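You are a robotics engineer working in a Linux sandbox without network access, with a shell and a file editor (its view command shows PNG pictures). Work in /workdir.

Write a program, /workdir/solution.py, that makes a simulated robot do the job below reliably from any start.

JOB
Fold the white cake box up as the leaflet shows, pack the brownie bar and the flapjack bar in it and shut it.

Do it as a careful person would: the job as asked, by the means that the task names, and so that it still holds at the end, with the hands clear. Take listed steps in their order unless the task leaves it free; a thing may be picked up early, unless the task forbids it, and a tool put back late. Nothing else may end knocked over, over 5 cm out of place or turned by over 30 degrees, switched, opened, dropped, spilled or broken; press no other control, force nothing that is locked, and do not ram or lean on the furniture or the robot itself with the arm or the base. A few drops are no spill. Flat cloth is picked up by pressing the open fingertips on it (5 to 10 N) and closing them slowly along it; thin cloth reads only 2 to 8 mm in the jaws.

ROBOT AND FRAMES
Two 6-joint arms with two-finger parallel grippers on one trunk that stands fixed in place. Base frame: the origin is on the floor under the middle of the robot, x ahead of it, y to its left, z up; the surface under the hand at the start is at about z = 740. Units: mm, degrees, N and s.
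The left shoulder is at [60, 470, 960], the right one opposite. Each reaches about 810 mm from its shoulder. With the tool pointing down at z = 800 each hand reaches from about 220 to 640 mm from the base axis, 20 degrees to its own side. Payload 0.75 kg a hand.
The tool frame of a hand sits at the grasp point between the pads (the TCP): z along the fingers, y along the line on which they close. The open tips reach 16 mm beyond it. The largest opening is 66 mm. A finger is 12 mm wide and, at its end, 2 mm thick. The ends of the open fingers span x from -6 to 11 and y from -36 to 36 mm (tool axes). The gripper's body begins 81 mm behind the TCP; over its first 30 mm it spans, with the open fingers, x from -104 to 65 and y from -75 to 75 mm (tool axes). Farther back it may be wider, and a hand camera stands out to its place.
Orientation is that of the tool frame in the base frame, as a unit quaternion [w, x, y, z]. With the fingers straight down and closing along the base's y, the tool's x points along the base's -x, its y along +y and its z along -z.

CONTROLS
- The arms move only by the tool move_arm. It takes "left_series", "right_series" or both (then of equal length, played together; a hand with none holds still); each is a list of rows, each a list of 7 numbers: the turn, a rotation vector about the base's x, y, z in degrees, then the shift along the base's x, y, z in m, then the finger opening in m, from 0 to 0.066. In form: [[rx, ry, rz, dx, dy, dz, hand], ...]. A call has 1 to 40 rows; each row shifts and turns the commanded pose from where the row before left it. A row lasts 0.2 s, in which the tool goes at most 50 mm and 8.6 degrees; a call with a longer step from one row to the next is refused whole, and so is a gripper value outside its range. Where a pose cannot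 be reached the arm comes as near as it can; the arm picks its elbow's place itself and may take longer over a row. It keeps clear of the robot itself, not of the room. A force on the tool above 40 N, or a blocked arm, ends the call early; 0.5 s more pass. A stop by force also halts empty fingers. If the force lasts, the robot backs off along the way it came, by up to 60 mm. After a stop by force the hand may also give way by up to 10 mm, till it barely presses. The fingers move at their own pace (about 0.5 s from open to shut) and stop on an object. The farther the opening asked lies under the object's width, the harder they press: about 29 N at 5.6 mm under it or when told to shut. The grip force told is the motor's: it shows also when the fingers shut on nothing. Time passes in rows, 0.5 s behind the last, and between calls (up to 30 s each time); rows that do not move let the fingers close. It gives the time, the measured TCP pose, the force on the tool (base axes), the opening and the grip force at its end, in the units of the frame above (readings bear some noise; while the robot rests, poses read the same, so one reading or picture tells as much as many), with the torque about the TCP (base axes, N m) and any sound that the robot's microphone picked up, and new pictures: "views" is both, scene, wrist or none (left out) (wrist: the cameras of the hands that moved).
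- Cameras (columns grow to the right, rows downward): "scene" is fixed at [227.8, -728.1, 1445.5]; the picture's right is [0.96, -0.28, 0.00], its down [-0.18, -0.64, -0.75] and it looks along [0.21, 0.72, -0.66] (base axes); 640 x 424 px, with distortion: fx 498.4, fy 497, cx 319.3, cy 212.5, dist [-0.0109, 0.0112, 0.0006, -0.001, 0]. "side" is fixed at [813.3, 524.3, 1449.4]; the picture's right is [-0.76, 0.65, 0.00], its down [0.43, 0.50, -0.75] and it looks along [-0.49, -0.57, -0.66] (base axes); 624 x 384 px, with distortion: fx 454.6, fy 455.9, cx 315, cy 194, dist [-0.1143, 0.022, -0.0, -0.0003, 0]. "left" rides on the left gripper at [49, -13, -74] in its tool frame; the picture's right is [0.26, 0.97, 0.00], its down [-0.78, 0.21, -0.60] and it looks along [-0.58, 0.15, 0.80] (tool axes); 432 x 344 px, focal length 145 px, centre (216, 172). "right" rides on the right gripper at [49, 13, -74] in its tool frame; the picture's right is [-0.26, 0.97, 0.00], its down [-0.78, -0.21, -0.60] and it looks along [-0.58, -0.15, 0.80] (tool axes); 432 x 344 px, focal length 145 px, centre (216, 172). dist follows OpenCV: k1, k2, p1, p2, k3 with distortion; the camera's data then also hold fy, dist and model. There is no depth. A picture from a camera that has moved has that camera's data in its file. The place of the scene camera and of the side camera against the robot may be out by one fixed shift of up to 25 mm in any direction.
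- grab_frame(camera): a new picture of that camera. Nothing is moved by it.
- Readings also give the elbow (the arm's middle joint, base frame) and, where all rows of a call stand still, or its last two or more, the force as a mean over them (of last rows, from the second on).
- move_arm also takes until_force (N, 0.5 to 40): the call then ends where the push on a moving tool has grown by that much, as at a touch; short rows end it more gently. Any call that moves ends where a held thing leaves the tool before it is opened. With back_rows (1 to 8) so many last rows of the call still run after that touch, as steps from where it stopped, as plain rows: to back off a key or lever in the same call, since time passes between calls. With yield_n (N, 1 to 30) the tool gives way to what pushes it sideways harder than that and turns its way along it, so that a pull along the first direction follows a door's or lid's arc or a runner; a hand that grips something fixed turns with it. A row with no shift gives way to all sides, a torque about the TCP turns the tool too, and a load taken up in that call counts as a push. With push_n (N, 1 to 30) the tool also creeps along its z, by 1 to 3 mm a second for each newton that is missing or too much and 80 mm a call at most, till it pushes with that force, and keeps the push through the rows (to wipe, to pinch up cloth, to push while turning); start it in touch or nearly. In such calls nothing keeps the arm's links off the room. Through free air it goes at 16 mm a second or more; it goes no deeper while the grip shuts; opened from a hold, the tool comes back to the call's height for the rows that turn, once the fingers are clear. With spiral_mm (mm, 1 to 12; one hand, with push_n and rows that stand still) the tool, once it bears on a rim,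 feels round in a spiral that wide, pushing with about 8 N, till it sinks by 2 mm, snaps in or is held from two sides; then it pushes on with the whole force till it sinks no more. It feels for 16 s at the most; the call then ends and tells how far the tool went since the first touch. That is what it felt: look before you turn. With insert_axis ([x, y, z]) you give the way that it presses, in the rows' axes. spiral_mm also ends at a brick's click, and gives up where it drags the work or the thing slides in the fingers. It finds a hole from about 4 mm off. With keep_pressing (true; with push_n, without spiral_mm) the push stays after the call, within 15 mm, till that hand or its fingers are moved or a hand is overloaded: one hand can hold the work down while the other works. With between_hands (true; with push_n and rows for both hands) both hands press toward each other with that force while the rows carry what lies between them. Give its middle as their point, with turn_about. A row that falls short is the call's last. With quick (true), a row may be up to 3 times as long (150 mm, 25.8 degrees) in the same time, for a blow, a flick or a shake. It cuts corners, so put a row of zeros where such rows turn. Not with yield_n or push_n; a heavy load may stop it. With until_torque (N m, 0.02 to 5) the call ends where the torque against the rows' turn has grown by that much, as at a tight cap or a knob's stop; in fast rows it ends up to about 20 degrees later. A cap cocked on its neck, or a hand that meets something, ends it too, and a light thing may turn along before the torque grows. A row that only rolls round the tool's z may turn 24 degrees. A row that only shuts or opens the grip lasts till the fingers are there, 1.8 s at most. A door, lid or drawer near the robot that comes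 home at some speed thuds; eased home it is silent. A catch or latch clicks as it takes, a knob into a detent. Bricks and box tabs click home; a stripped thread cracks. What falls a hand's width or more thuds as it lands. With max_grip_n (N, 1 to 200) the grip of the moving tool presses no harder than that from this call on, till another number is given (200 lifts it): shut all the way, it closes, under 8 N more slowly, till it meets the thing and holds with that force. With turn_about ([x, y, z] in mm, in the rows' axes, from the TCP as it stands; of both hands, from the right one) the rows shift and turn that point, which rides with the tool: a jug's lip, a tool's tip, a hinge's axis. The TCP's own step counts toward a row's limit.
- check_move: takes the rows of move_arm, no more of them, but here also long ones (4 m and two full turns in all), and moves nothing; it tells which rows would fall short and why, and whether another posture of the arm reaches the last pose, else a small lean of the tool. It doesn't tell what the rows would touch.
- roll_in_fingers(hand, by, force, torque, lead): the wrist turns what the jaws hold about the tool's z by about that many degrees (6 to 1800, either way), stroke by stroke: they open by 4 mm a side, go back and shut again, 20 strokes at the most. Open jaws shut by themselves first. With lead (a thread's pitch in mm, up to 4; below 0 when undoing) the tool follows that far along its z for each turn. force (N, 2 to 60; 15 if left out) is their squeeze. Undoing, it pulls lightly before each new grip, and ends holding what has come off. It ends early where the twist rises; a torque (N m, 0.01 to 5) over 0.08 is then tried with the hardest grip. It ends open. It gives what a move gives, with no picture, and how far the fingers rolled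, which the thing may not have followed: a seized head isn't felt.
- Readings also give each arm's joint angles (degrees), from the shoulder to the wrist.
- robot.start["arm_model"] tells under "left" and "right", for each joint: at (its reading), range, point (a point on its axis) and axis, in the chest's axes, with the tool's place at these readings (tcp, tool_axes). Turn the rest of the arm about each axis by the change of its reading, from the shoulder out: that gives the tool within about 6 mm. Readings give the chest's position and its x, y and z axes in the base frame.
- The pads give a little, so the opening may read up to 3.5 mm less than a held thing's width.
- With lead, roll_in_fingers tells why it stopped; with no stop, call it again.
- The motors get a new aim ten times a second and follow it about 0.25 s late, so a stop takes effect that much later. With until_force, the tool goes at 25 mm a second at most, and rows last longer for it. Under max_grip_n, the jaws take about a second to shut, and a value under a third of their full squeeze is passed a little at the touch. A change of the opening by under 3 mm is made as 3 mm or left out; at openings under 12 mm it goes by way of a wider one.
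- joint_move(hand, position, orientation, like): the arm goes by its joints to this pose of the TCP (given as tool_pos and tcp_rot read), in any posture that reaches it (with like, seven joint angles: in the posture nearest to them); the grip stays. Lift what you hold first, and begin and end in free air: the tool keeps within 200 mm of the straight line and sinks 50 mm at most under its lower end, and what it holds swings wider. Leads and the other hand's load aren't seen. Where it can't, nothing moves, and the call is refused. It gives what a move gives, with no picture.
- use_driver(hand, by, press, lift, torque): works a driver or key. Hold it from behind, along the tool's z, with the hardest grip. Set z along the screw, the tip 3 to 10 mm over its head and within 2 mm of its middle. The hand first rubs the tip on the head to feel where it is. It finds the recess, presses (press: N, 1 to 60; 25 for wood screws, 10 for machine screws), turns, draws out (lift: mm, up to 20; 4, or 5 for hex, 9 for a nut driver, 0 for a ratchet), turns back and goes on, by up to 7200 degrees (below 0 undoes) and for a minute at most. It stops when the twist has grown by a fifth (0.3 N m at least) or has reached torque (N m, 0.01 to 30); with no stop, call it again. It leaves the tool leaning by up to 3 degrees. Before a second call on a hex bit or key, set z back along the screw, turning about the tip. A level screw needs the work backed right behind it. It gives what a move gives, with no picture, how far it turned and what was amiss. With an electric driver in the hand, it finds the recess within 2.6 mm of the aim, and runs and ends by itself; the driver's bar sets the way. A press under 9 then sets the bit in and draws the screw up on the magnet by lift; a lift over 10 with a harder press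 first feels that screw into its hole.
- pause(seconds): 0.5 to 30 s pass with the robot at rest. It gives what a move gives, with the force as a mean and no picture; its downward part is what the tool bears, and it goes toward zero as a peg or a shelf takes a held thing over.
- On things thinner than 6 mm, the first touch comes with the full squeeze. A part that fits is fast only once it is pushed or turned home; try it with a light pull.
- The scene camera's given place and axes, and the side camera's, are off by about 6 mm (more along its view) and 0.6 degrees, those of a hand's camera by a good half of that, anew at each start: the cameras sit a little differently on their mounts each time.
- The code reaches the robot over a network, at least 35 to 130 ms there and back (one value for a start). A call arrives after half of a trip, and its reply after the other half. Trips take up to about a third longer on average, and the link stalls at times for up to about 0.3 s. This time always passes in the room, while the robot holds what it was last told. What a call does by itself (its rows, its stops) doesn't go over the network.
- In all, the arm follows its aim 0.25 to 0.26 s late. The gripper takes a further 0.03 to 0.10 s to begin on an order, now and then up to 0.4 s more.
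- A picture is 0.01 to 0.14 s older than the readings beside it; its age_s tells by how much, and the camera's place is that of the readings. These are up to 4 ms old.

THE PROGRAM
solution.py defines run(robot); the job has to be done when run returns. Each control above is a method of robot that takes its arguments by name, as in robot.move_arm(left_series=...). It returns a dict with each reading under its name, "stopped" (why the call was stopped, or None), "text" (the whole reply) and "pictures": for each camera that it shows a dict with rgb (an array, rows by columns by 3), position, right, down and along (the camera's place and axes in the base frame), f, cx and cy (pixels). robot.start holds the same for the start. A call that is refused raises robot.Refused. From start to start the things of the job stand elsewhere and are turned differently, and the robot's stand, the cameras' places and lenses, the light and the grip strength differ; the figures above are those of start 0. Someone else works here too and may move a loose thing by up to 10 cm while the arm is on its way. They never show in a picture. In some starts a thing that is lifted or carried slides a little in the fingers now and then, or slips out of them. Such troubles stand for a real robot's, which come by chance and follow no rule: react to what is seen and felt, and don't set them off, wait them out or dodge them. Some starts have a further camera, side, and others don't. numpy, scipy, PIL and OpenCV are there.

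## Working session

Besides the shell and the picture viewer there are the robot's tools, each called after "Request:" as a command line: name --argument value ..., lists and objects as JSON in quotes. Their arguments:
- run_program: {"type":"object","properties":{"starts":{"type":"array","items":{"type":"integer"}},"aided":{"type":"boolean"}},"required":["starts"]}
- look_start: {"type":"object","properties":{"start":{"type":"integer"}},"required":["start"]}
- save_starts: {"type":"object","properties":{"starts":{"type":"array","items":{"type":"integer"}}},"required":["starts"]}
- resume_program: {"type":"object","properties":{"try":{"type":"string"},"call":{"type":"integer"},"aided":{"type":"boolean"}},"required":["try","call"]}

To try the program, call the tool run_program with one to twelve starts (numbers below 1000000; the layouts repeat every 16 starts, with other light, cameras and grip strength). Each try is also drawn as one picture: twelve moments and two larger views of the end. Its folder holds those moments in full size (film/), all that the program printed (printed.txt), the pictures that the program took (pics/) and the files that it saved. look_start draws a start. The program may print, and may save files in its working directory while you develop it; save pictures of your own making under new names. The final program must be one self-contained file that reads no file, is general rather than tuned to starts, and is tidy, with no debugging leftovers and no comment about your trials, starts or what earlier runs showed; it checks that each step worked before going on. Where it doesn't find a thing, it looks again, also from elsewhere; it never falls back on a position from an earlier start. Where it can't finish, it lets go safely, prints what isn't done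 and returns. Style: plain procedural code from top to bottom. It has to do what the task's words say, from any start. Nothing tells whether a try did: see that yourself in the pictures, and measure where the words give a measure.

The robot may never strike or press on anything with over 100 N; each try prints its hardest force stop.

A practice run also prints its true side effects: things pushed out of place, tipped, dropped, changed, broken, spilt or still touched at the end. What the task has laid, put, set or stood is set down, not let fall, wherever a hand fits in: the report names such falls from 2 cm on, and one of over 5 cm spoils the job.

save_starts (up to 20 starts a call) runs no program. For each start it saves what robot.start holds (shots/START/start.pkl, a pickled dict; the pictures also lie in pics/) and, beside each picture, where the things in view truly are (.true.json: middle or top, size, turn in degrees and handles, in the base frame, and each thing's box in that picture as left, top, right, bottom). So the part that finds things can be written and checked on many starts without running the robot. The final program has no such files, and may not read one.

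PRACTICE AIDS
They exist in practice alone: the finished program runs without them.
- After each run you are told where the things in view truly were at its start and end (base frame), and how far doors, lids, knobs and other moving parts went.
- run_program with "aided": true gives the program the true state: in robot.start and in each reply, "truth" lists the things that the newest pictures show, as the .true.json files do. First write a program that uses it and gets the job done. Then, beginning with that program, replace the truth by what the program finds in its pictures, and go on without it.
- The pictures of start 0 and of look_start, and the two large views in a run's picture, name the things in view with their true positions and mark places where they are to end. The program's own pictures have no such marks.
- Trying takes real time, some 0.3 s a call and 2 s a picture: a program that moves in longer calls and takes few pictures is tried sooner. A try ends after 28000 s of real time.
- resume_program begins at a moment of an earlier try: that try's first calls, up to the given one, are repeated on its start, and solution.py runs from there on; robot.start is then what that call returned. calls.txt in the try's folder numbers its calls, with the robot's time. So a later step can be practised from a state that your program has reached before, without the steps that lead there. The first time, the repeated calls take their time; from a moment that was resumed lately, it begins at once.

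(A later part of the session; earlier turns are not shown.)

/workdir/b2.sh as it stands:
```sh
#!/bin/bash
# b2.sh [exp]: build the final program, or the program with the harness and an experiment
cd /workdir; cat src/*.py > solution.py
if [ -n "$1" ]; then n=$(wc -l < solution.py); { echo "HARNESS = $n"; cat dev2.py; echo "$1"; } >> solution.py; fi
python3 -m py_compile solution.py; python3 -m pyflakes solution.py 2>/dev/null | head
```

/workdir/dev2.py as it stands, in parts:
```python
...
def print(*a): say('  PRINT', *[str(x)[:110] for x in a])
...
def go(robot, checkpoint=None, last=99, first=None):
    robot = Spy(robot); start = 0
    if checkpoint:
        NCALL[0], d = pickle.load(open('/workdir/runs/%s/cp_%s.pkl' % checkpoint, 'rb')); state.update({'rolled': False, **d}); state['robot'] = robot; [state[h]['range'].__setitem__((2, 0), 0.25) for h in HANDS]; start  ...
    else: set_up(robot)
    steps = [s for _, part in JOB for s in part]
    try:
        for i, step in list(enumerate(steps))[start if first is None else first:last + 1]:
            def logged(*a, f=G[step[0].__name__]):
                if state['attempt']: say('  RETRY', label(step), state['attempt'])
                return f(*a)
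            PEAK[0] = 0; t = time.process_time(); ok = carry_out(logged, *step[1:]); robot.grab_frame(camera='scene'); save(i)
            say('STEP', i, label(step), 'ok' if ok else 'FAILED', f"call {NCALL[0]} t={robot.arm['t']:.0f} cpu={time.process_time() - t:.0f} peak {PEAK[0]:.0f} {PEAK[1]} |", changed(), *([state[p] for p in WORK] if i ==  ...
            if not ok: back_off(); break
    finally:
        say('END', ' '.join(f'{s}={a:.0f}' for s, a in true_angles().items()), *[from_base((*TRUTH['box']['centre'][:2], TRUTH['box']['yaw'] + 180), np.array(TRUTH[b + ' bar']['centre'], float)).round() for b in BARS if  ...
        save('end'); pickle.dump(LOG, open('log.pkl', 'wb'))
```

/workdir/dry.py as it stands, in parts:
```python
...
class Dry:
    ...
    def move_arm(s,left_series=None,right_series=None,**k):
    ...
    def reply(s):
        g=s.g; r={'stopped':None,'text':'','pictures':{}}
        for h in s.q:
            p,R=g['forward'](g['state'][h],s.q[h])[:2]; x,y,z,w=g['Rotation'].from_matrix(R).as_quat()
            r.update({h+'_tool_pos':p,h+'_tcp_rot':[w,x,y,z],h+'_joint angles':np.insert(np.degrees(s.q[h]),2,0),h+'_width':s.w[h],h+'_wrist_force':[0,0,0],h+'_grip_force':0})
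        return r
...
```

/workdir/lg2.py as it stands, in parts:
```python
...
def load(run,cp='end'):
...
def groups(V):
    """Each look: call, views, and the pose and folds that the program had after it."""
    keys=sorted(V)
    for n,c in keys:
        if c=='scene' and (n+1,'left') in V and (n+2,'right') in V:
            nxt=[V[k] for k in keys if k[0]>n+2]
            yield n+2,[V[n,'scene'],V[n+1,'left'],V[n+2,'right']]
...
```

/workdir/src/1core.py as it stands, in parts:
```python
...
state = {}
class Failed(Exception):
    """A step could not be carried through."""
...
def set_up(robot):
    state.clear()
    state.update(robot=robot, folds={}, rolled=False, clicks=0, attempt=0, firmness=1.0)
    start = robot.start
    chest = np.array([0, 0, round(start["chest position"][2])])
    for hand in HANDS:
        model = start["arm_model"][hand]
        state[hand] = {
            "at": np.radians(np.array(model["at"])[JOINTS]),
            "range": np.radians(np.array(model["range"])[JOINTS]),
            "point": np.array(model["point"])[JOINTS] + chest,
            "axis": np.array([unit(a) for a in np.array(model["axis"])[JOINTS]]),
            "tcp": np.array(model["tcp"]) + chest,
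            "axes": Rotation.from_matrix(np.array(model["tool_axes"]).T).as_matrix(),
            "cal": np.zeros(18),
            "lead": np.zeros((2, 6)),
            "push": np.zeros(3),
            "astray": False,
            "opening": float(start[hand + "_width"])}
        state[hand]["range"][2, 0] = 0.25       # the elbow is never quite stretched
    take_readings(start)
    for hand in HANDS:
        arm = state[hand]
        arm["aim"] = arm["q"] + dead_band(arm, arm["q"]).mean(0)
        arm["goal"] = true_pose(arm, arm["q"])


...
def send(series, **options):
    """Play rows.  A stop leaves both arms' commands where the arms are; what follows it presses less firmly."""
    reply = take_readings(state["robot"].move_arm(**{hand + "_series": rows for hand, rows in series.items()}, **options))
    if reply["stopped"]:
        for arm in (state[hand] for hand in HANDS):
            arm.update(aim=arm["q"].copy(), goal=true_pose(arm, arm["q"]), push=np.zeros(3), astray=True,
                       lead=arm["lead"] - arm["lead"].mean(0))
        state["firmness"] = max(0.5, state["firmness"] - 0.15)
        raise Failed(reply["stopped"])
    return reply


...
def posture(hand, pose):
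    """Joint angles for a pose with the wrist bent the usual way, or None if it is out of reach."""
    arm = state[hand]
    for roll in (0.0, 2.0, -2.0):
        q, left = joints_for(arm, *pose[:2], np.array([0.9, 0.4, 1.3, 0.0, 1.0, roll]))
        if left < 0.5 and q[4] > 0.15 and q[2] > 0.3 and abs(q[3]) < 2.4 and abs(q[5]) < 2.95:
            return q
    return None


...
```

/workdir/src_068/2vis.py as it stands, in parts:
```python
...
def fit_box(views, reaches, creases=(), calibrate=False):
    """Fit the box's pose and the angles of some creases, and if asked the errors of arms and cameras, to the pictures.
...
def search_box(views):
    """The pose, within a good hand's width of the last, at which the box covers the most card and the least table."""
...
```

```bash
cd /workdir; cat $(ls -d runs/* | tail -1)/out.txt | cut -c1-230
```

```text
  #371 roll_front:1149 L tip=[ -2.8 186.1  54.2] miss=[-2.8  1.  -0.7] F=[-9.  6.  6.] w=0 g=25.7 dbox [-0.6 -3.8 -0.3] RS=89 LS=90 RFE=88 LFE=89 RBE=84 LBE=95 FW=46 WT=3 IW=13
  #373 roll_front:1150 L tip=[  1.5 116.2  73. ] miss=[ 1.5  2.9 -1.7] F=[-11.   8.   5.] w=55 g=0.0 dbox [-1.6 -3.8 -0.3] FW=79
  #375 roll_front:1154 L tip=[ 1.3 92.9 73.1] miss=[ 1.3  3.9 -1.9] F=[-10.  11.   4.] w=58 g=0.0 dbox [-1.6 -3.8 -0.3] RFE=90 FW=90 WT=8 IW=19
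  #377 roll_front:1154 L tip=[ 1.1 79.  63.6] miss=[ 1.1  4.  -1.9] F=[-12.  12.   6.] w=60 g=0.0 dbox [-1.6 -3.8 -0.3] WT=23 IW=30
  #379 roll_front:1154 L tip=[ 1.9 71.5 55.2] miss=[1.9 3.  1.2] F=[-13.  13.   5.] w=60 g=0.0 dbox [-1.6 -3.8 -0.3] WT=44
  #381 roll_front:1154 L tip=[ 0.6 67.1 43.8] miss=[0.6 1.1 2.8] F=[-11.  13.   4.] w=61 g=0.1 dbox [-1.6 -3.8 -0.3] WT=64
  #383 roll_front:1154 L tip=[-1.  66.  29.5] miss=[-1.  -2.   2.5] F=[-12.  13.   4.] w=51 g=1.4 dbox [-1.6 -3.8 -0.3] WT=89
  #385 roll_front:1154 L tip=[-2.7 69.8 21. ] miss=[-2.7 -4.2  3. ] F=[-14.  15.   6.] w=51 g=0.3 dbox [-1.6 -3.8 -0.3] WT=96 IW=36
  #387 roll_front:1154 L tip=[-3.  75.5 14.2] miss=[-3.  -4.5  2.7] F=[-14.  14.   5.] w=51 g=0.9 dbox [-1.6 -3.8 -0.3] IW=47
  #391 seat_tabs:1173 L tip=[-2.6 76.7 16.1] miss=[-2.6 -4.3  2.1] F=[-17.  20.   4.] w=45 g=0.6 dbox [-1.6 -3.8 -0.3] IW=52
  #392 grip seat_tabs:1174 10.60 33.10
  #394 seat_tabs:1175 L tip=[-0.  80.4 16.2] miss=[-0.  -1.6  1.2] F=[ 20. -20.  -6.] w=8 g=32.8 dbox [ 0.4 -6.8 -1.3] WT=68 IW=112
  #395 grip seat_tabs:1180 8.60 14.90
  HEARD 396 click, click roll_front:1158>seat_tabs:1181
  #397 seat_tabs:1181 L tip=[-5.4 81.9  3.1] miss=[-5.4 -1.1 -1.9] F=[-0. -1. 28.] w=9 g=11.2 dbox [-0.6 -5.8 -0.3] WT=81 IW=100
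  #401 seat_tabs:1184 L tip=[-0.3 80.9 75.1] miss=[-0.3 -1.1  0.1] F=[ 15. -16.  -5.] w=0 g=25.8 dbox [-0.6 -5.8 -0.3] 
  #403 seat_tabs:1186 L tip=[-1.3 82.3 64.8] miss=[-1.3  0.3 -1.2] F=[-12.  14.   1.] w=0 g=26.0 dbox [-0.6 -5.8 -0.3] 
  #405 seat_tabs:1187 L tip=[-0.4 81.  55.8] miss=[-0.4 -1.   0.8] F=[ 11. -11.  24.] w=0 g=25.9 dbox [-0.6 -5.8 -0.3] WT=90 IW=89
  #407 seat_tabs:1188 L tip=[-1.5 83.5 65.3] miss=[-1.5  1.5 -2.7] F=[-0. -0. -8.] w=0 g=25.6 dbox [-0.6 -5.8 -0.3] 
  #413 located [403.  -49.5  -4.6] dbox [ 0.  -3.5 -0.4] bare 0.000 FW 87/90 WT 90/90 IW 92/89 | 
STEP 16 roll_front ok call 414 t=763 cpu=1 peak 31 l roll_front:1158>seat_tabs:1174>grip:264 | 
END RS=90 LS=90 RFE=90 LFE=90 RBE=84 LBE=95 FW=90 WT=90 IW=89 BW=-0 LID=0 RW=0 LW=0 LF=0 [126. 288.   9.] [213.  80.   9.]
```

```bash
cd /workdir; ./b2.sh "def run(robot):
    trace('roll_front')
    plain = G['seat_tabs']
    def seat():
        if not state['attempt']: raise Failed('forced')
        plain()
    G['seat_tabs'] = seat
    go(robot, checkpoint=('068_start22', 15), last=16)"
```

```text
(no output)
```

Request:
resume_program --try "068_start22" --call 368 --aided true

```text
start 22: the program ran to its end; ended at 1010 s after 239 calls; force stops 1, the hardest at 40 N; side effects: none; picture: runs/072_start22/film.png
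truly, at the start (base frame, mm): white cake box middle [420.0, -283.0, 741.0], turned 141.0 degrees; brownie bar middle [363.0, 2.0, 749.0], turned -87.0 degrees; white cake box inside top [419.0, -285.0, 743.0], turned 141.0 degrees; flapjack bar middle [526.0, -28.0, 749.0], turned 71.0 degrees; white cake box right front ear middle [406.0, -128.0, 741.0], turned to -0.0 degrees (shut 90.0, open 0.0); white cake box back wall middle [349.0, -372.0, 741.0], turned to -0.0 degrees (shut 90.0, open 0.0); white cake box left side middle [504.0, -351.0, 741.0], turned to -0.0 degrees (shut 90.0, open 0.0); white cake box left back ear middle [434.0, -439.0, 741.0], turned to 0.0 degrees (shut 90.0, open 0.0); white cake box right side middle [335.0, -216.0, 741.0], turned to -0.0 degrees (shut 90.0, open 0.0); leaflet middle [505.0, -550.0, 873.0], turned -132.0 degrees; white cake box right back ear middle [265.0, -304.0, 741.0], turned to 0.0 degrees (shut 90.0, open 0.0); white cake box front wall middle [491.0, -195.0, 741.0], turned to -0.0 degrees (shut 90.0, open 0.0); white cake box left front ear middle [574.0, -263.0, 741.0], turned to -0.0 degrees (shut 90.0, open 0.0); white cake box lid middle [281.0, -456.0, 741.0], turned to 0.0 degrees (shut 90.0, open 0.0); white cake box wall top middle [509.0, -172.0, 741.0], turned to -0.0 degrees (shut 90.0, open 0.0); white cake box inner wall middle [528.0, -149.0, 741.0], turned to -0.0 degrees (shut 90.0, open 0.0)
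truly, at the end (base frame, mm): white cake box middle [405.0, -119.0, 741.0], turned 172.0 degrees; brownie bar middle [554.0, 223.0, 749.0], turned -121.0 degrees; white cake box inside top [405.0, -121.0, 743.0], turned 172.0 degrees; flapjack bar middle [622.0, 8.0, 749.0], turned 64.0 degrees; white cake box inner wall middle [419.0, -21.0, 809.0], turned to 26.5 degrees (shut 90.0, open 0.0); white cake box right back ear middle [342.0, -198.0, 768.0], turned to 83.7 degrees (shut 90.0, open 0.0); white cake box left back ear middle [445.0, -207.0, 767.0], turned to 92.8 degrees (shut 90.0, open 0.0); white cake box wall top middle [421.0, -2.0, 787.0], turned to 54.9 degrees (shut 90.0, open 0.0); white cake box right side middle [325.0, -108.0, 768.0], turned to 90.8 degrees (shut 90.0, open 0.0); white cake box left side middle [485.0, -130.0, 768.0], turned to 91.8 degrees (shut 90.0, open 0.0); white cake box back wall middle [390.0, -232.0, 741.0], turned to 0.0 degrees (shut 90.0, open 0.0); white cake box front wall middle [419.0, -17.0, 762.0], turned to 51.8 degrees (shut 90.0, open 0.0); white cake box right front ear middle [365.0, -29.0, 768.0], turned to 88.2 degrees (shut 90.0, open 0.0); white cake box left front ear middle [467.0, -43.0, 767.0], turned to 88.6 degrees (shut 90.0, open 0.0); white cake box lid middle [375.0, -339.0, 741.0], turned to -0.0 degrees (shut 90.0, open 0.0); white cake box right lid wing middle [278.0, -329.0, 742.0], turned to 0.1 degrees (shut 90.0, open 0.0)
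truly, parts that move: white cake box right front ear turns from 90 (shut) to 0 (open) degrees: -0 at the start, -0 to 120.3 on the way, 88.2 at the end; white cake box back wall turns from 90 (shut) to 0 (open) degrees: -0 at the start, -0 to 0.9 on the way, 0 at the end; white cake box left side turns from 90 (shut) to 0 (open) degrees: -0 at the start, -0 to 92 on the way, 91.8 at the end; white cake box left back ear turns from 90 (shut) to 0 (open) degrees: 0 at the start, 0 to 94.9 on the way, 92.8 at the end; white cake box right side turns from 90 (shut) to 0 (open) degrees: -0 at the start, -0 to 90.9 on the way, 90.8 at the end; white cake box right back ear turns from 90 (shut) to 0 (open) degrees: 0 at the start, 0 to 84.1 on the way, 83.7 at the end; white cake box front wall turns from 90 (shut) to 0 (open) degrees: -0 at the start, -0 to 90.5 on the way, 51.8 at the end; white cake box left front ear turns from 90 (shut) to 0 (open) degrees: -0 at the start, -0 to 101.3 on the way, 88.6 at the end
```

```bash
cd /workdir; cat $(ls -d runs/* | tail -1)/out.txt | cut -c1-200 | tail -n +9
```

```text
  #387 roll_front:1154 L tip=[-2.4 76.  14.7] miss=[-2.4 -4.   3.2] F=[-14.  14.   5.] w=51 g=0.9 dbox [-1.6 -3.8 -0.3] IW=47
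  PRINT Cut short: forced
  #392 grip back_off:1387 0.00 26.00
  RETRY roll_front 1
  #397 located [401.8 -59.3  -4.7] dbox [-0.8 -3.7 -0.3] bare 0.000 FW 49/52 WT 56/55 IW 1/22 | FW=52 WT=55 IW=22
  #401 located [401.9 -59.2  -4.7] dbox [-0.9 -3.8 -0.3] bare 0.000 | RFE=88
  #403 hold:970 R tip=[ -2.7 -25.5  14.4] miss=[-2.7 -0.5 -1.6] F=[-9. -9.  5.] w=0 g=25.7 dbox [-0.9 -3.8 -0.3] 
  #406 hold:972 R tip=[ -0.3 -21.6   6.5] miss=[-0.3  3.4  4.5] F=[-8. -9. 11.] w=0 g=26.1 dbox [ 1.1 -2.8 -0.3] LS=92
  #411 roll_front:1154 L tip=[  1.2 117.7  48.9] miss=[ 1.2  0.7 -0.1] F=[-10.   7.   7.] w=66 g=0.1 dbox [ 1.1 -3.8 -0.3] 
  #413 roll_front:1154 L tip=[  2.4 100.   52.1] miss=[2.4 0.  1.1] F=[-9.  7.  7.] w=66 g=0.1 dbox [ 1.1 -3.8 -0.3] FW=59 WT=58
  #415 roll_front:1154 L tip=[ 1.2 84.4 58.7] miss=[ 1.2  1.9 -0.8] F=[-1.  3. -8.] w=66 g=0.3 dbox [ 1.1 -3.8 -0.3] FW=64 WT=55
  #417 roll_front:1154 L tip=[ 1.9 74.9 57.9] miss=[ 1.9  2.9 -1.1] F=[-13.  11.   5.] w=66 g=0.3 dbox [ 1.1 -3.8 -0.3] FW=73
  STOP 418 roll_front:1154 stopped in row 4 (left hand): the held thing left the tool; the commanded pose is now the measu [-1. -0. -1.] [-4. -4.  2.]
  PRINT Cut short: stopped in row 4 (left hand): the held thing left the tool; the commanded pose is now the measured one
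  #422 grip back_off:1387 0.00 25.80
  RETRY roll_front 2
  #427 located [405.2 -78.8  -5.3] dbox [-0.2 -3.2 -0.7] bare 0.007 FW 49/73 WT 56/55 IW 1/23 | 
  #431 located [405.1 -78.6  -5.4] dbox [-0.1 -3.4 -0.6] bare 0.000 | FW=52
  #433 hold:970 R tip=[ -0.2 -24.3  17. ] miss=[-0.2  0.7  1. ] F=[10. 10. -9.] w=0 g=26.3 dbox [-0.1 -3.4 -0.6] 
  #435 hold:972 R tip=[ -2.4 -24.5   6.3] miss=[-2.4  0.5  4.3] F=[-10. -11.  13.] w=0 g=25.5 dbox [ 0.9 -2.4 -0.6] 
  #440 roll_front:1154 L tip=[ -0.2 117.1  47.8] miss=[-0.2  0.1 -1.2] F=[-11.   8.   7.] w=64 g=0.1 dbox [ 0.9 -2.4 -0.6] 
  #442 roll_front:1154 L tip=[ -0.2 101.6  49.2] miss=[-0.2  1.6 -1.8] F=[-11.   8.   6.] w=64 g=0.1 dbox [ 0.9 -2.4 -0.6] FW=62 WT=58
  #444 roll_front:1154 L tip=[-0.1 84.1 57. ] miss=[-0.1  1.6 -2.5] F=[-0.  2. -7.] w=64 g=0.0 dbox [ 0.9 -2.4 -0.6] FW=66 WT=61
  #446 roll_front:1154 L tip=[ 0.2 74.3 55.7] miss=[ 0.2  2.3 -3.3] F=[-11.  11.   4.] w=64 g=0.1 dbox [ 0.9 -2.4 -0.6] FW=76 WT=59 IW=24
  #448 roll_front:1154 L tip=[ 0.9 71.4 52. ] miss=[ 0.9  2.9 -2. ] F=[-9. 11.  6.] w=63 g=6.2 dbox [ 0.9 -2.4 -0.6] 
  STOP 449 roll_front:1154 stopped in row 4 (left hand): the held thing left the tool; the commanded pose is now the measu [-6.  8. -0.] [-1. -1.  1.]
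  PRINT Cut short: stopped in row 4 (left hand): the held thing left the tool; the commanded pose is now the measured one
  #453 grip back_off:1387 0.00 25.70
  RETRY roll_front 3
  #458 located [406.1 -96.8  -6.2] dbox [-1.1 -3.2 -0.8] bare 0.007 FW 49/76 WT 56/55 IW 1/23 | WT=55
  #462 located [405.9 -96.4  -6.2] dbox [-0.9 -3.6 -0.8] bare 0.000 | FW=52
  #464 hold:970 R tip=[ -0.1 -24.3  14.1] miss=[-0.1  0.7 -1.9] F=[ 9.  7. -9.] w=0 g=25.6 dbox [-0.9 -3.6 -0.8] 
  #467 hold:972 R tip=[ -0.3 -23.3   6.8] miss=[-0.3  1.7  4.8] F=[-7. -4.  9.] w=0 g=25.5 dbox [-0.9 -3.6 -0.8] 
  #472 roll_front:1154 L tip=[ -1.3 115.7  48.8] miss=[-1.3 -1.3 -0.2] F=[-11.   8.   6.] w=66 g=0.0 dbox [-0.9 -3.6 -0.8] LBE=93
  #474 roll_front:1154 L tip=[-0.1 99.3 50.2] miss=[-0.1 -0.7 -0.8] F=[-11.   9.   7.] w=66 g=0.0 dbox [-0.9 -4.6 -0.8] FW=62 WT=56
  #476 roll_front:1154 L tip=[-0.  82.  57.7] miss=[-0.  -0.5 -1.8] F=[-2.  3. -7.] w=66 g=0.1 dbox [-0.9 -4.6 -0.8] FW=64
  #478 roll_front:1154 L tip=[ 1.5 71.9 57.4] miss=[ 1.5 -0.1 -1.6] F=[-13.  13.   4.] w=66 g=0.1 dbox [-0.9 -4.6 -0.8] FW=76
  STOP 479 roll_front:1154 stopped in row 4 (left hand): the held thing left the tool; the commanded pose is now the measu [-9. 11. -0.] [-2. -1.  2.]
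  PRINT Cut short: stopped in row 4 (left hand): the held thing left the tool; the commanded pose is now the measured one
  #483 grip back_off:1387 0.00 25.80
  RETRY roll_front 4
  #488 located [407.8 -89.5  -6.6] dbox [ -3.8 -31.5  -0.4] bare 0.054 FW 80/76 WT 28/55 IW 31/22 | IW=22
  #492 located [407.7 -89.4  -6.7] dbox [ -3.7 -31.6  -0.3] bare 0.065 | FW=52 WT=55
  #494 hold:970 R tip=[  1.1 -25.8  13.8] miss=[ 1.1 -0.8 -2.2] F=[ 7.  7. -9.] w=0 g=22.6 dbox [ -3.7 -31.6  -0.3] 
  #497 hold:972 R tip=[ -0.2 -23.8   6.3] miss=[-0.2  1.2  4.3] F=[-6. -5.  9.] w=0 g=23.1 dbox [ -3.7 -31.6  -0.3] 
  #502 roll_front:1154 L tip=[ -0.  116.5  49.1] miss=[-0.  -0.5  0.1] F=[-11.   8.   5.] w=66 g=0.1 dbox [ -3.7 -31.6  -0.3] 
  #504 roll_front:1154 L tip=[-0.3 99.8 51.1] miss=[-0.3 -0.2  0.1] F=[-12.   8.   6.] w=66 g=0.1 dbox [ -3.7 -31.6  -0.3] 
  #506 roll_front:1154 L tip=[-0.1 82.7 62. ] miss=[-0.1  0.2  2.5] F=[ 0.  1. -8.] w=66 g=0.1 dbox [ -3.7 -31.6  -0.3] 
  #508 roll_front:1154 L tip=[-0.6 72.9 59.4] miss=[-0.6  0.9  0.4] F=[-13.  11.   4.] w=66 g=0.1 dbox [ -3.7 -31.6  -0.3] FW=57 WT=62 IW=24
  #510 roll_front:1154 L tip=[-0.5 68.3 56. ] miss=[-0.5 -0.2  2. ] F=[-16.  13.   3.] w=62 g=0.5 dbox [ -3.7 -31.6  -0.3] WT=70 IW=27
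  #512 roll_front:1154 L tip=[-0.3 64.5 46.7] miss=[-0.3 -1.5  5.7] F=[-17.  16.   6.] w=59 g=0.0 dbox [ -3.7 -31.6  -0.3] RFE=90 FW=59 WT=82 IW=32
  #514 roll_front:1154 L tip=[ 0.5 59.9 49.7] miss=[ 0.5 -8.1 22.7] F=[-19.  19.  16.] w=51 g=0.0 dbox [ -3.7 -31.6  -0.3] RFE=114 LFE=94 FW=63 WT=73 IW=42
  #516 roll_front:1154 L tip=[ 0.7 59.5 51.7] miss=[  0.7 -14.5  33.7] F=[-8.  5. 22.] w=51 g=0.2 dbox [ -3.7 -31.6  -0.3] RFE=119 WT=71 IW=45
  #518 roll_front:1154 L tip=[ 0.4 59.8 52.7] miss=[  0.4 -20.2  41.2] F=[-17.  16.  21.] w=52 g=2.5 dbox [ -3.7 -31.6  -0.3] 
  PRINT Cut short: the left hand can't reach [420. -11. 769.]
  #524 grip back_off:1387 0.00 23.10
  RETRY roll_front 5
  #529 located [407.6 -90.1  -6.8] dbox [ -3.6 -30.9  -0.2] bare 0.029 FW 82/64 WT 0/71 IW 62/24 | RFE=88 IW=24
  #533 located [407.7 -90.1  -6.9] dbox [ -3.7 -30.9  -0.1] bare 0.036 | LFE=89 FW=52 WT=55
  #535 hold:970 R tip=[  1.  -24.5  17.2] miss=[1.  0.5 1.2] F=[-1.  0.  3.] w=0 g=25.4 dbox [ -3.7 -30.9  -0.1] 
  #537 hold:972 R tip=[ -0.8 -24.8   5.8] miss=[-0.8  0.2  3.8] F=[-6. -8. 12.] w=0 g=25.4 dbox [ -2.7 -28.9  -0.1] 
  #542 roll_front:1154 L tip=[  0.2 115.7  48.1] miss=[ 0.2 -1.3 -0.9] F=[-12.   6.   6.] w=66 g=0.0 dbox [ -2.7 -28.9  -0.1] 
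  #544 roll_front:1154 L tip=[ 0.7 99.3 50.6] miss=[ 0.7 -0.7 -0.4] F=[-7.  6.  5.] w=66 g=0.1 dbox [ -2.7 -28.9  -0.1] 
  #546 roll_front:1154 L tip=[ 1.2 82.2 63.7] miss=[ 1.2 -0.3  4.2] F=[-1.  2. -7.] w=66 g=0.0 dbox [ -2.7 -28.9  -0.1] 
  #548 roll_front:1154 L tip=[-2.  73.  58.3] miss=[-2.   1.  -0.7] F=[-14.  11.   5.] w=66 g=0.0 dbox [ -2.7 -28.9  -0.1] FW=57 WT=64 IW=26
  #550 roll_front:1154 L tip=[-2.6 70.7 54.5] miss=[-2.6  2.2  0.5] F=[-14.  12.   4.] w=62 g=0.1 dbox [ -2.7 -28.9  -0.1] WT=71 IW=28
  #552 roll_front:1154 L tip=[-1.5 67.5 46.6] miss=[-1.5  1.5  5.6] F=[-16.  16.   7.] w=59 g=0.0 dbox [ -2.7 -28.9  -0.1] RFE=92 FW=58 WT=82 IW=33
  #554 roll_front:1154 L tip=[-0.9 62.9 50. ] miss=[-0.9 -5.1 23. ] F=[-16.  17.  18.] w=51 g=0.1 dbox [ -2.7 -28.9  -0.1] RFE=111 LFE=100 FW=62 WT=71 IW=45
  #556 roll_front:1154 L tip=[-0.7 62.9 52.2] miss=[ -0.7 -11.1  34.2] F=[-2. -0. 23.] w=51 g=0.0 dbox [ -2.7 -28.9  -0.1] RFE=116
  #558 roll_front:1154 L tip=[-0.7 63.2 52.9] miss=[ -0.7 -16.8  41.4] F=[-6.  3. 24.] w=52 g=2.0 dbox [ -2.7 -28.9  -0.1] LFE=101 WT=68 IW=49
  PRINT Cut short: the left hand can't reach [421. -12. 769.]
  #564 grip back_off:1387 0.00 25.80
  RETRY roll_front 6
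  #569 located [408.7 -87.3  -6.8] dbox [ -3.7 -31.7  -0.2] bare 0.067 FW 81/63 WT 28/68 IW 32/26 | RS=91 RFE=88 IW=26
  #573 located [408.8 -87.3  -6.9] dbox [ -3.8 -31.7  -0.1] bare 0.062 | LFE=89 FW=52 WT=55
  #575 hold:970 R tip=[  0.5 -25.6  14.4] miss=[ 0.5 -0.6 -1.6] F=[ 4.  4. -8.] w=0 g=22.7 dbox [ -3.8 -31.7  -0.1] 
  #577 hold:972 R tip=[ -1.7 -25.2   6.3] miss=[-1.7 -0.2  4.3] F=[-4. -6. 11.] w=0 g=22.1 dbox [ -3.8 -30.7  -0.1] 
  #582 roll_front:1154 L tip=[  0.9 115.3  49.9] miss=[ 0.9 -1.7  0.9] F=[-12.   7.   7.] w=66 g=0.0 dbox [ -3.8 -30.7  -0.1] 
  #584 roll_front:1154 L tip=[ 1.3 98.1 51.6] miss=[ 1.3 -1.9  0.6] F=[-12.   8.   6.] w=66 g=0.0 dbox [ -3.8 -30.7  -0.1] 
  #586 roll_front:1154 L tip=[ 1.5 81.8 62. ] miss=[ 1.5 -0.7  2.5] F=[ 0.  1. -8.] w=66 g=0.1 dbox [ -3.8 -31.7  -0.1] 
  #588 roll_front:1154 L tip=[-5.2 72.  61.3] miss=[-5.2  0.   2.3] F=[-15.  10.   4.] w=66 g=0.1 dbox [ -3.8 -31.7  -1.1] FW=56 WT=60
  #590 roll_front:1154 L tip=[-5.1 69.7 56.2] miss=[-5.1  1.2  2.2] F=[-14.  12.   4.] w=62 g=0.3 dbox [ -3.8 -31.7  -1.1] WT=69 IW=30
  #592 roll_front:1154 L tip=[-3.2 68.  46.9] miss=[-3.2  2.   5.9] F=[-16.  16.   6.] w=59 g=0.1 dbox [ -3.8 -31.7  -1.1] FW=58 WT=80 IW=35
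  #594 roll_front:1154 L tip=[-2.9 64.3 50.7] miss=[-2.9 -3.7 23.7] F=[-19.  20.  16.] w=51 g=0.0 dbox [ -3.8 -31.7  -1.1] RFE=102 LFE=97 FW=60 WT=72 IW=45
  #596 roll_front:1154 L tip=[-2.6 64.1 52.9] miss=[-2.6 -9.9 34.9] F=[-20.  19.  20.] w=51 g=0.1 dbox [ -3.8 -31.7  -1.1] RFE=106 LFE=100 WT=70 IW=47
  STOP 597 roll_front:1154 stopped in row 2 (left hand): the force on the tool passed its limit at 40 N (the readings are  [ 11. -12.   3.] [-2. -1.  4.]
  PRINT Cut short: stopped in row 2 (left hand): the force on the tool passed its limit at 40 N (the readings are from after the 
  #601 grip back_off:1387 0.00 22.80
  TEXT 603 ['left hand out of reach, approached as far as the arm can: row 1 (row 1: the arm is stretched; short by 7.0 mm and 1.0 degrees)']
STEP 16 roll_front FAILED call 604 t=1010 cpu=9 peak 34 l roll_front:1154 | RFE=88 LFE=89 FW=52 WT=55 IW=26
  PRINT Backing off: row 1 steps farther than a row can; nothing moved
  PRINT Backing off: row 1 steps farther than a row can; nothing moved
  PRINT Backing off: row 1 steps farther than a row can; nothing moved
END RS=91 LS=92 RFE=88 LFE=89 RBE=84 LBE=93 FW=52 WT=55 IW=26 BW=0 LID=-0 RW=0 LW=0 LF=0 [100. 359.   9.] [197. 156.   9.]
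```

```bash
cd /workdir; tail -12 runs/072_start22/calls.txt | cut -c1-200; python3 - <<'E'
import pickle,numpy as np
np.set_printoptions(precision=1,suppress=True,linewidth=200)
n,s=pickle.load(open('runs/072_start22/cp_16.pkl','rb'))
for h in('left','right'):
    a=s[h]; print(h,'q',np.degrees(a['q']),'aim',np.degrees(a['aim']),'wanted',np.degrees(a['wanted']),a['goal'][0],a['astray'],np.degrees(a['lead']))
E
cat lg2.py | head -30
```

```text
593 998.8 s move_arm
594 998.9 s grab_frame
595 1000.1 s move_arm
596 1000.2 s grab_frame
597 1001.2 s move_arm
598 1002.7 s move_arm
599 1003.7 s move_arm
600 1005.1 s move_arm
601 1006.1 s move_arm
602 1008.6 s move_arm
603 1009.5 s move_arm
604 1009.6 s grab_frame
left q [53.4 62.3 15.7  2.  95.4 44.1] aim [ -0.8  -4.4 130.8  45.6  60.9 -28.7] wanted [ -0.6  -2.7 130.4  45.3  62.2 -28.7] [343.5 350.4 927.2] False [[-1.4 -1.4  0.6  0.7 -2.4 -1.1]
 [-0.7 -0.7  1.5  1.3  0.3 -0.9]]
right q [ 33.7  19.8 111.1  40.   36.4  99.1] aim [ -0.1  -4.1 130.   41.4  64.1 -24.3] wanted [ -0.1  -2.6 130.2  41.4  63.9 -24.3] [ 343.5 -350.4  927.2] False [[-1.3 -1.2  1.1  0.9  0.8 -1.1]
 [-0.8 -0.8  0.9  0.8  1.3 -1. ]]
# offline access to a run's log (new harness)
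import pickle,sys,glob
exec(''.join(open(f).read() for f in sorted(glob.glob('/workdir/src/*.py'))))
np.set_printoptions(precision=1,suppress=True,linewidth=250)
exec('\n'.join(l for l in open('/workdir/dev2.py') if l.startswith(('SHORT','NAME'))))
def truth(r):
    t = r.get('truth', [])
    if isinstance(t, dict): t = t['things']
    return {a['name'].replace('white cake box ', '').replace('white cake ', ''): a for a in t}
def load(run,cp='end'):
    state.clear(); state.update(pickle.load(open(f'/workdir/runs/{run}/cp_{cp}.pkl','rb'))[1]); V={}
    for n,r,q,b,f,w in pickle.load(open(f'/workdir/runs/{run}/log.pkl','rb')):
        for h in HANDS: state[h]['q']=q[h]
        t=truth(r); take_readings(r)
        for v in views_in(r):
            v.update(truth=t,est=b,folds=f,where=w,ang={s:t[k]['now'] for k,s in SHORT.items() if k in t})
            if 'box' in t: v['box']=np.r_[t['box']['centre'][:2],(t['box']['yaw']+360)%360-180]
            V[n,v['name']]=v
    return V
def groups(V):
    """Each look: call, views, and the pose and folds that the program had after it."""
    keys=sorted(V)
    for n,c in keys:
        if c=='scene' and (n+1,'left') in V and (n+2,'right') in V:
            nxt=[V[k] for k in keys if k[0]>n+2]
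            yield n+2,[V[n,'scene'],V[n+1,'left'],V[n+2,'right']]
def draw(v,s=2):
    im=cv2.resize((255*(v['rgb']/255)**.7).astype('u1')[...,::-1].copy(),None,fx=s,fy=s)
    for n,(o,A) in folded(state['box'],state['folds']).items():
        for p in project(v,o+BORDERS[n][0]@A.T):
```

View /workdir/runs/072_start22/film.png

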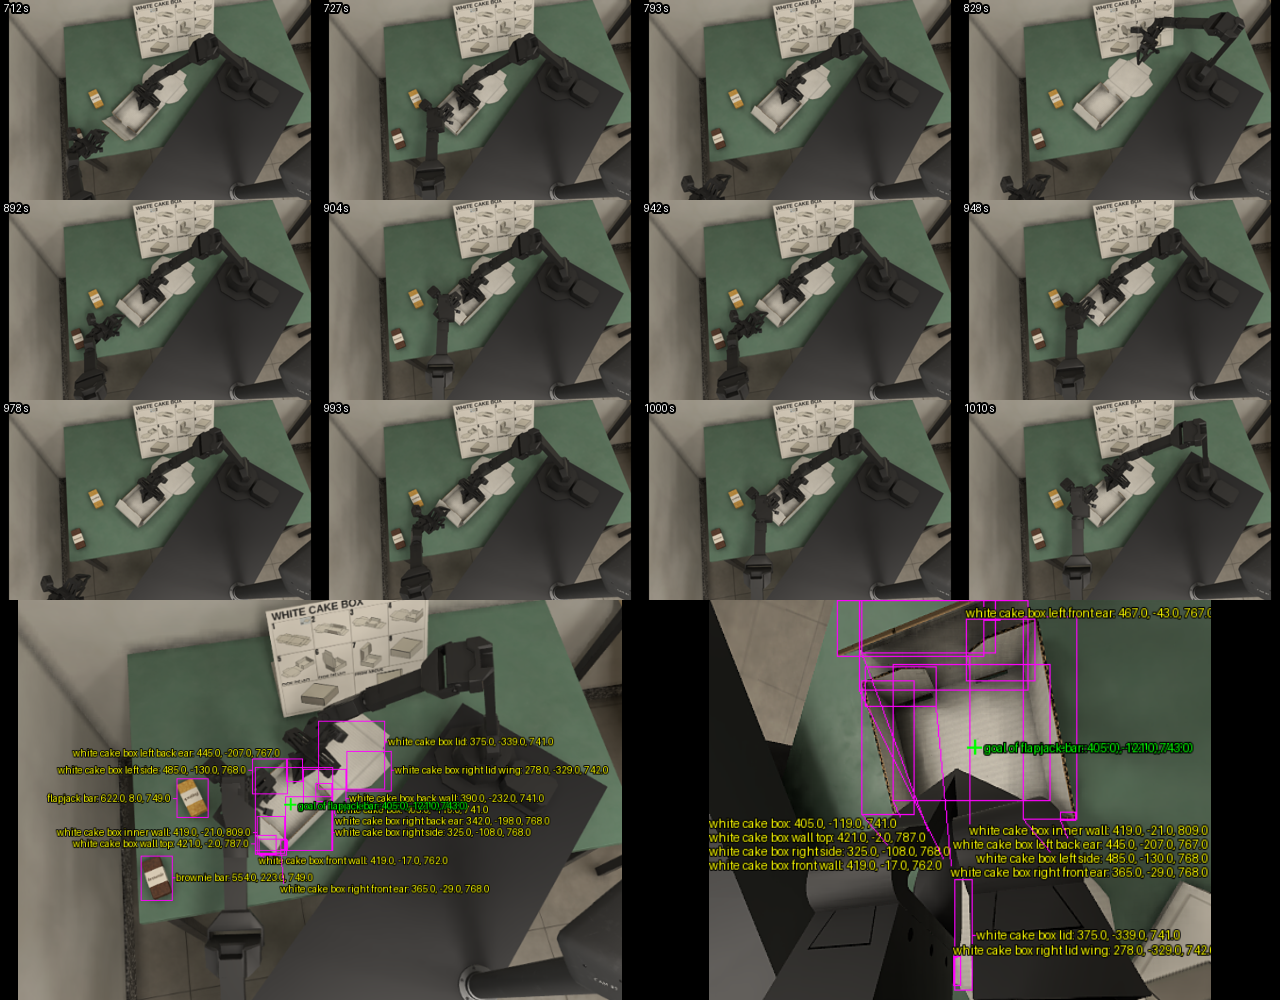

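```bash
cd /workdir; cat > solution.py <<'E'
def run(robot):
    def show(tag, r):
        print(tag, {k: r[k] for k in ('t', 'stopped', 'left_tool_pos', 'right_tool_pos', 'left_joint angles')}, [k for k in r if not k.startswith(('left_', 'right_'))], r['text'].split('\n')[:3])
    show('a', robot.move_arm(left_series=[[0, 0, 0, 0.04, 0, 0, 0.066]] * 14 + [[0, 0, 0, -0.04, 0, 0, 0.066]] * 5, right_series=[[0, 0, 0, 0, -0.005, 0, 0.066]] * 19))
    show('b', robot.move_arm(left_series=[[0, 0, 0, 0, 0, 0, 0.066]] * 2, right_series=[[0, 0, 0, 0, 0, 0, 0.066]] * 2))
    show('c', robot.move_arm(left_series=[[0, 0, 0, -0.04, 0, 0, 0.066]] * 2, right_series=[[0, 0, 0, 0, 0.02, 0, 0.066]] * 2))
E
```

```text
(no output)
```

Request:
run_program --starts '[0]' --aided true

```text
start 0: the program ran to its end; ended at 4 s after 3 calls; force stops 0; side effects: none; picture: runs/073_start0/film.png
truly, at the start (base frame, mm): white cake box middle [415.0, -58.0, 741.0], turned -161.0 degrees; brownie bar middle [340.0, 301.0, 749.0], turned -92.0 degrees; white cake box inside top [415.0, -60.0, 743.0], turned -161.0 degrees; flapjack bar middle [527.0, 154.0, 749.0], turned -102.0 degrees; white cake box right side middle [312.0, -94.0, 741.0], turned to -0.0 degrees (shut 90.0, open 0.0); white cake box right back ear middle [349.0, -200.0, 741.0], turned to 0.0 degrees (shut 90.0, open 0.0); white cake box back wall middle [452.0, -165.0, 741.0], turned to -0.0 degrees (shut 90.0, open 0.0); white cake box right front ear middle [276.0, 13.0, 741.0], turned to -0.0 degrees (shut 90.0, open 0.0); white cake box front wall middle [378.0, 49.0, 741.0], turned to -0.0 degrees (shut 90.0, open 0.0); white cake box inner wall middle [358.0, 105.0, 741.0],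 turned to -0.0 degrees (shut 90.0, open 0.0); white cake box wall top middle [368.0, 77.0, 741.0], turned to -0.0 degrees (shut 90.0, open 0.0); white cake box left side middle [517.0, -23.0, 741.0], turned to -0.0 degrees (shut 90.0, open 0.0); white cake box right lid wing middle [396.0, -303.0, 741.0], turned to 0.0 degrees (shut 90.0, open 0.0); white cake box left back ear middle [553.0, -130.0, 741.0], turned to 0.0 degrees (shut 90.0, open 0.0); white cake box left front ear middle [480.0, 83.0, 741.0], turned to -0.0 degrees (shut 90.0, open 0.0); white cake box lid middle [487.0, -268.0, 741.0], turned to 0.0 degrees (shut 90.0, open 0.0)
truly, at the end (base frame, mm): white cake box middle [415.0, -58.0, 741.0], turned -161.0 degrees; brownie bar middle [340.0, 301.0, 749.0], turned -92.0 degrees; white cake box inside top [415.0, -60.0, 743.0], turned -161.0 degrees; flapjack bar middle [527.0, 154.0, 749.0], turned -102.0 degrees; white cake box right side middle [312.0, -94.0, 741.0], turned to -0.0 degrees (shut 90.0, open 0.0); white cake box right back ear middle [349.0, -200.0, 741.0], turned to 0.0 degrees (shut 90.0, open 0.0); white cake box right front ear middle [276.0, 13.0, 741.0], turned to -0.0 degrees (shut 90.0, open 0.0); white cake box back wall middle [452.0, -165.0, 741.0], turned to -0.0 degrees (shut 90.0, open 0.0); white cake box front wall middle [378.0, 49.0, 741.0], turned to -0.0 degrees (shut 90.0, open 0.0); white cake box left front ear middle [480.0, 83.0, 741.0], turned to -0.0 degrees (shut 90.0, open 0.0); white cake box wall top middle [368.0, 77.0, 741.0], turned to -0.0 degrees (shut 90.0, open 0.0); white cake box inner wall middle [358.0, 105.0, 741.0], turned to -0.0 degrees (shut 90.0, open 0.0); white cake box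 left side middle [517.0, -23.0, 741.0], turned to -0.0 degrees (shut 90.0, open 0.0); white cake box left back ear middle [553.0, -130.0, 741.0], turned to 0.0 degrees (shut 90.0, open 0.0); white cake box right lid wing middle [396.0, -303.0, 741.0], turned to 0.0 degrees (shut 90.0, open 0.0); white cake box lid middle [487.0, -268.0, 741.0], turned to 0.0 degrees (shut 90.0, open 0.0)
truly, parts that move: white cake box right side turns from 90 (shut) to 0 (open) degrees: -0 at the start, -0 to -0 on the way, -0 at the end; white cake box right back ear turns from 90 (shut) to 0 (open) degrees: 0 at the start, 0 to 0 on the way, 0 at the end; white cake box back wall turns from 90 (shut) to 0 (open) degrees: -0 at the start, -0 to -0 on the way, -0 at the end; white cake box right front ear turns from 90 (shut) to 0 (open) degrees: -0 at the start, -0 to -0 on the way, -0 at the end; white cake box front wall turns from 90 (shut) to 0 (open) degrees: -0 at the start, -0 to -0 on the way, -0 at the end; white cake box inner wall turns from 90 (shut) to 0 (open) degrees: -0 at the start, -0 to -0 on the way, -0 at the end; white cake box wall top turns from 90 (shut) to 0 (open) degrees: -0 at the start, -0 to -0 on the way, -0 at the end; white cake box left side turns from 90 (shut) to 0 (open) degrees: -0 at the start, -0 to -0 on the way, -0 at the end
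a {'t': 1.8, 'stopped': None, 'left_tool_pos': [526.8, 202.9, 1034.6], 'right_tool_pos': [341.9, -113.7, 988.4], 'left_joint angles': [29.8, 50.4, 0.0, 14.2, 0.0, 116.1, 29.8]} ['stopped', 'text', 't', 'left hand out of reach, approached as far as the arm can', "left joints allow a turn about the tool's z of", "right joints allow a turn about the tool's z of", 'chest position', 'chest axes', 'truth', 'pictures'] ['t: 1.8', 'left_tool_pos: [526.8, 202.9, 1034.6]', 'left_tcp_rot: [-0.004, 0.0, 1.0, 0.003]']
b {'t': 2.8, 'stopped': None, 'left_tool_pos': [526.8, 203.0, 1034.7], 'right_tool_pos': [342.0, -113.9, 988.4], 'left_joint angles': [29.7, 50.4, 0.0, 14.1, 0.0, 116.1, 29.8]} ['stopped', 'text', 't', "left joints allow a turn about the tool's z of", "right joints allow a turn about the tool's z of", 'chest position', 'chest axes', 'truth', 'pictures'] ['t: 2.8', 'left_tool_pos: [526.8, 203.0, 1034.7]', 'left_tcp_rot: [-0.004, -0.001, 1.0, 0.003]']
c {'t': 4.2, 'stopped': None, 'left_tool_pos': [450.5, 205.0, 1022.2], 'right_tool_pos': [341.8, -78.0, 1001.6], 'left_joint angles': [34.1, 24.7, 0.0, 62.5, 0.0, 94.9, 34.0]} ['stopped', 'text', 't', "left joints allow a turn about the tool's z of", "right joints allow a turn about the tool's z of", 'chest position', 'chest axes', 'truth', 'pictures'] ['t: 4.2', 'left_tool_pos: [450.5, 205.0, 1022.2]', 'left_tcp_rot: [-0.016, 0.001, 1.0, 0.011]']
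```

```bash
cd /workdir; python3 - <<'E'
def sub(f, a, b):
    s = open(f).read(); assert s.count(a) == 1, (f, a, s.count(a)); open(f, 'w').write(s.replace(a, b))
sub('src/1core.py', '''[2, 0] = 0.25 ''', '''[2, 0] = 0.35 ''')
sub('src/1core.py', ''' and q[2] > 0.3 and''', ''' and''')
sub('src/1core.py', '''    if reply["stopped"]:
''', '''    if reply["stopped"] or "out of reach" in reply["text"]:
''')
sub('src/1core.py', '''raise Failed(reply["stopped"])''', '''raise Failed(reply["stopped"] or "a row was out of reach")''')
E
sed -i 's/__setitem__((2, 0), 0.25)/__setitem__((2, 0), 0.35)/' dev2.py
tail -n +30 lg2.py; cat > t16.py <<'E'
exec(open('lg2.py').read())
import time
V=load('072_start22')
for n,views in groups(V):
    v=views[0]
    if 'roll_front' not in v['where'] or 'hold' in v['where'] or 'box' not in v: continue
    print(n,v['where'],'true',v['box'],'est',v['est'],{k:round(v['folds'][k]) for k in('front','top','inner')})
    state['folds']=dict(v['folds']); state['box']=v['est'].copy(); t=time.time(); sb=search_box(views); print('   search',sb,time.time()-t)
    for start in (v['est'],sb):
        state['folds']=dict(v['folds']); state['box']=start.copy(); t=time.time(); a=fit_box(views,(14,8,4,3)); print('   ',state['box'],a,time.time()-t)
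E
python3 t16.py
```

```text
        for p in project(v,o+BORDERS[n][0]@A.T):
            if abs(p).max()<2000: cv2.circle(im,tuple(((p+.5)*s).astype(int).tolist()),1,(0,0,255),-1)
    return im
397 roll_front:1141>locate_box:770>look:730 true [401. -63.  -5.] est [403.6 -47.2  -4.7] {'front': 90, 'top': 90, 'inner': 90}
   search [403.6 -63.2  -4.7] 0.6345391273498535
    [404.  -29.9  -4.6] [172  77  48] 0.11769890785217285
    [401.8 -59.5  -4.7] [171 141 128] 0.09468960762023926
427 roll_front:1141>locate_box:770>look:730 true [405. -82.  -6.] est [401.9 -59.2  -4.7] {'front': 49, 'top': 56, 'inner': 1}
   search [405.9 -83.2  -5.9] 0.5336058139801025
    [405.3 -78.9  -5.3] [308 128 126] 0.09876060485839844
    [405.3 -78.9  -5.3] [308 128 126] 0.09630751609802246
458 roll_front:1141>locate_box:770>look:730 true [ 405. -100.   -7.] est [405.1 -78.6  -5.4] {'front': 49, 'top': 56, 'inner': 1}
   search [405.1 -98.6  -5.4] 0.5409917831420898
    [406.1 -96.7  -6.2] [307 127 130] 0.09966158866882324
    [406.1 -96.7  -6.2] [307 127 130] 0.0960550308227539
488 roll_front:1141>locate_box:770>look:730 true [ 404. -121.   -7.] est [405.9 -96.4  -6.2] {'front': 49, 'top': 56, 'inner': 1}
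   search [ 405.9 -120.4   -6.2] 0.5334899425506592
    [ 404.9 -117.8   -6.7] [298 115 128] 0.1049346923828125
    [ 404.9 -117.8   -6.7] [298 115 128] 0.0961918830871582
529 roll_front:1141>locate_box:770>look:730 true [ 404. -121.   -7.] est [407.7 -89.4  -6.7] {'front': 90, 'top': 90, 'inner': 90}
   search [ 403.7 -117.4   -6.7] 0.5367114543914795
    [407.8 -89.6  -6.8] [194  68  48] 0.09723520278930664
    [ 404.5 -117.8   -6.8] [182 106 132] 0.09960269927978516
569 roll_front:1141>locate_box:770>look:730 true [ 405. -119.   -7.] est [407.7 -90.1  -6.9] {'front': 90, 'top': 90, 'inner': 90}
   search [ 407.7 -118.1   -6.9] 0.6001346111297607
    [409.  -87.7  -6.9] [195  65  48] 0.09783601760864258
    [ 405.7 -116.3   -7. ] [185 108 135] 0.09729218482971191
```

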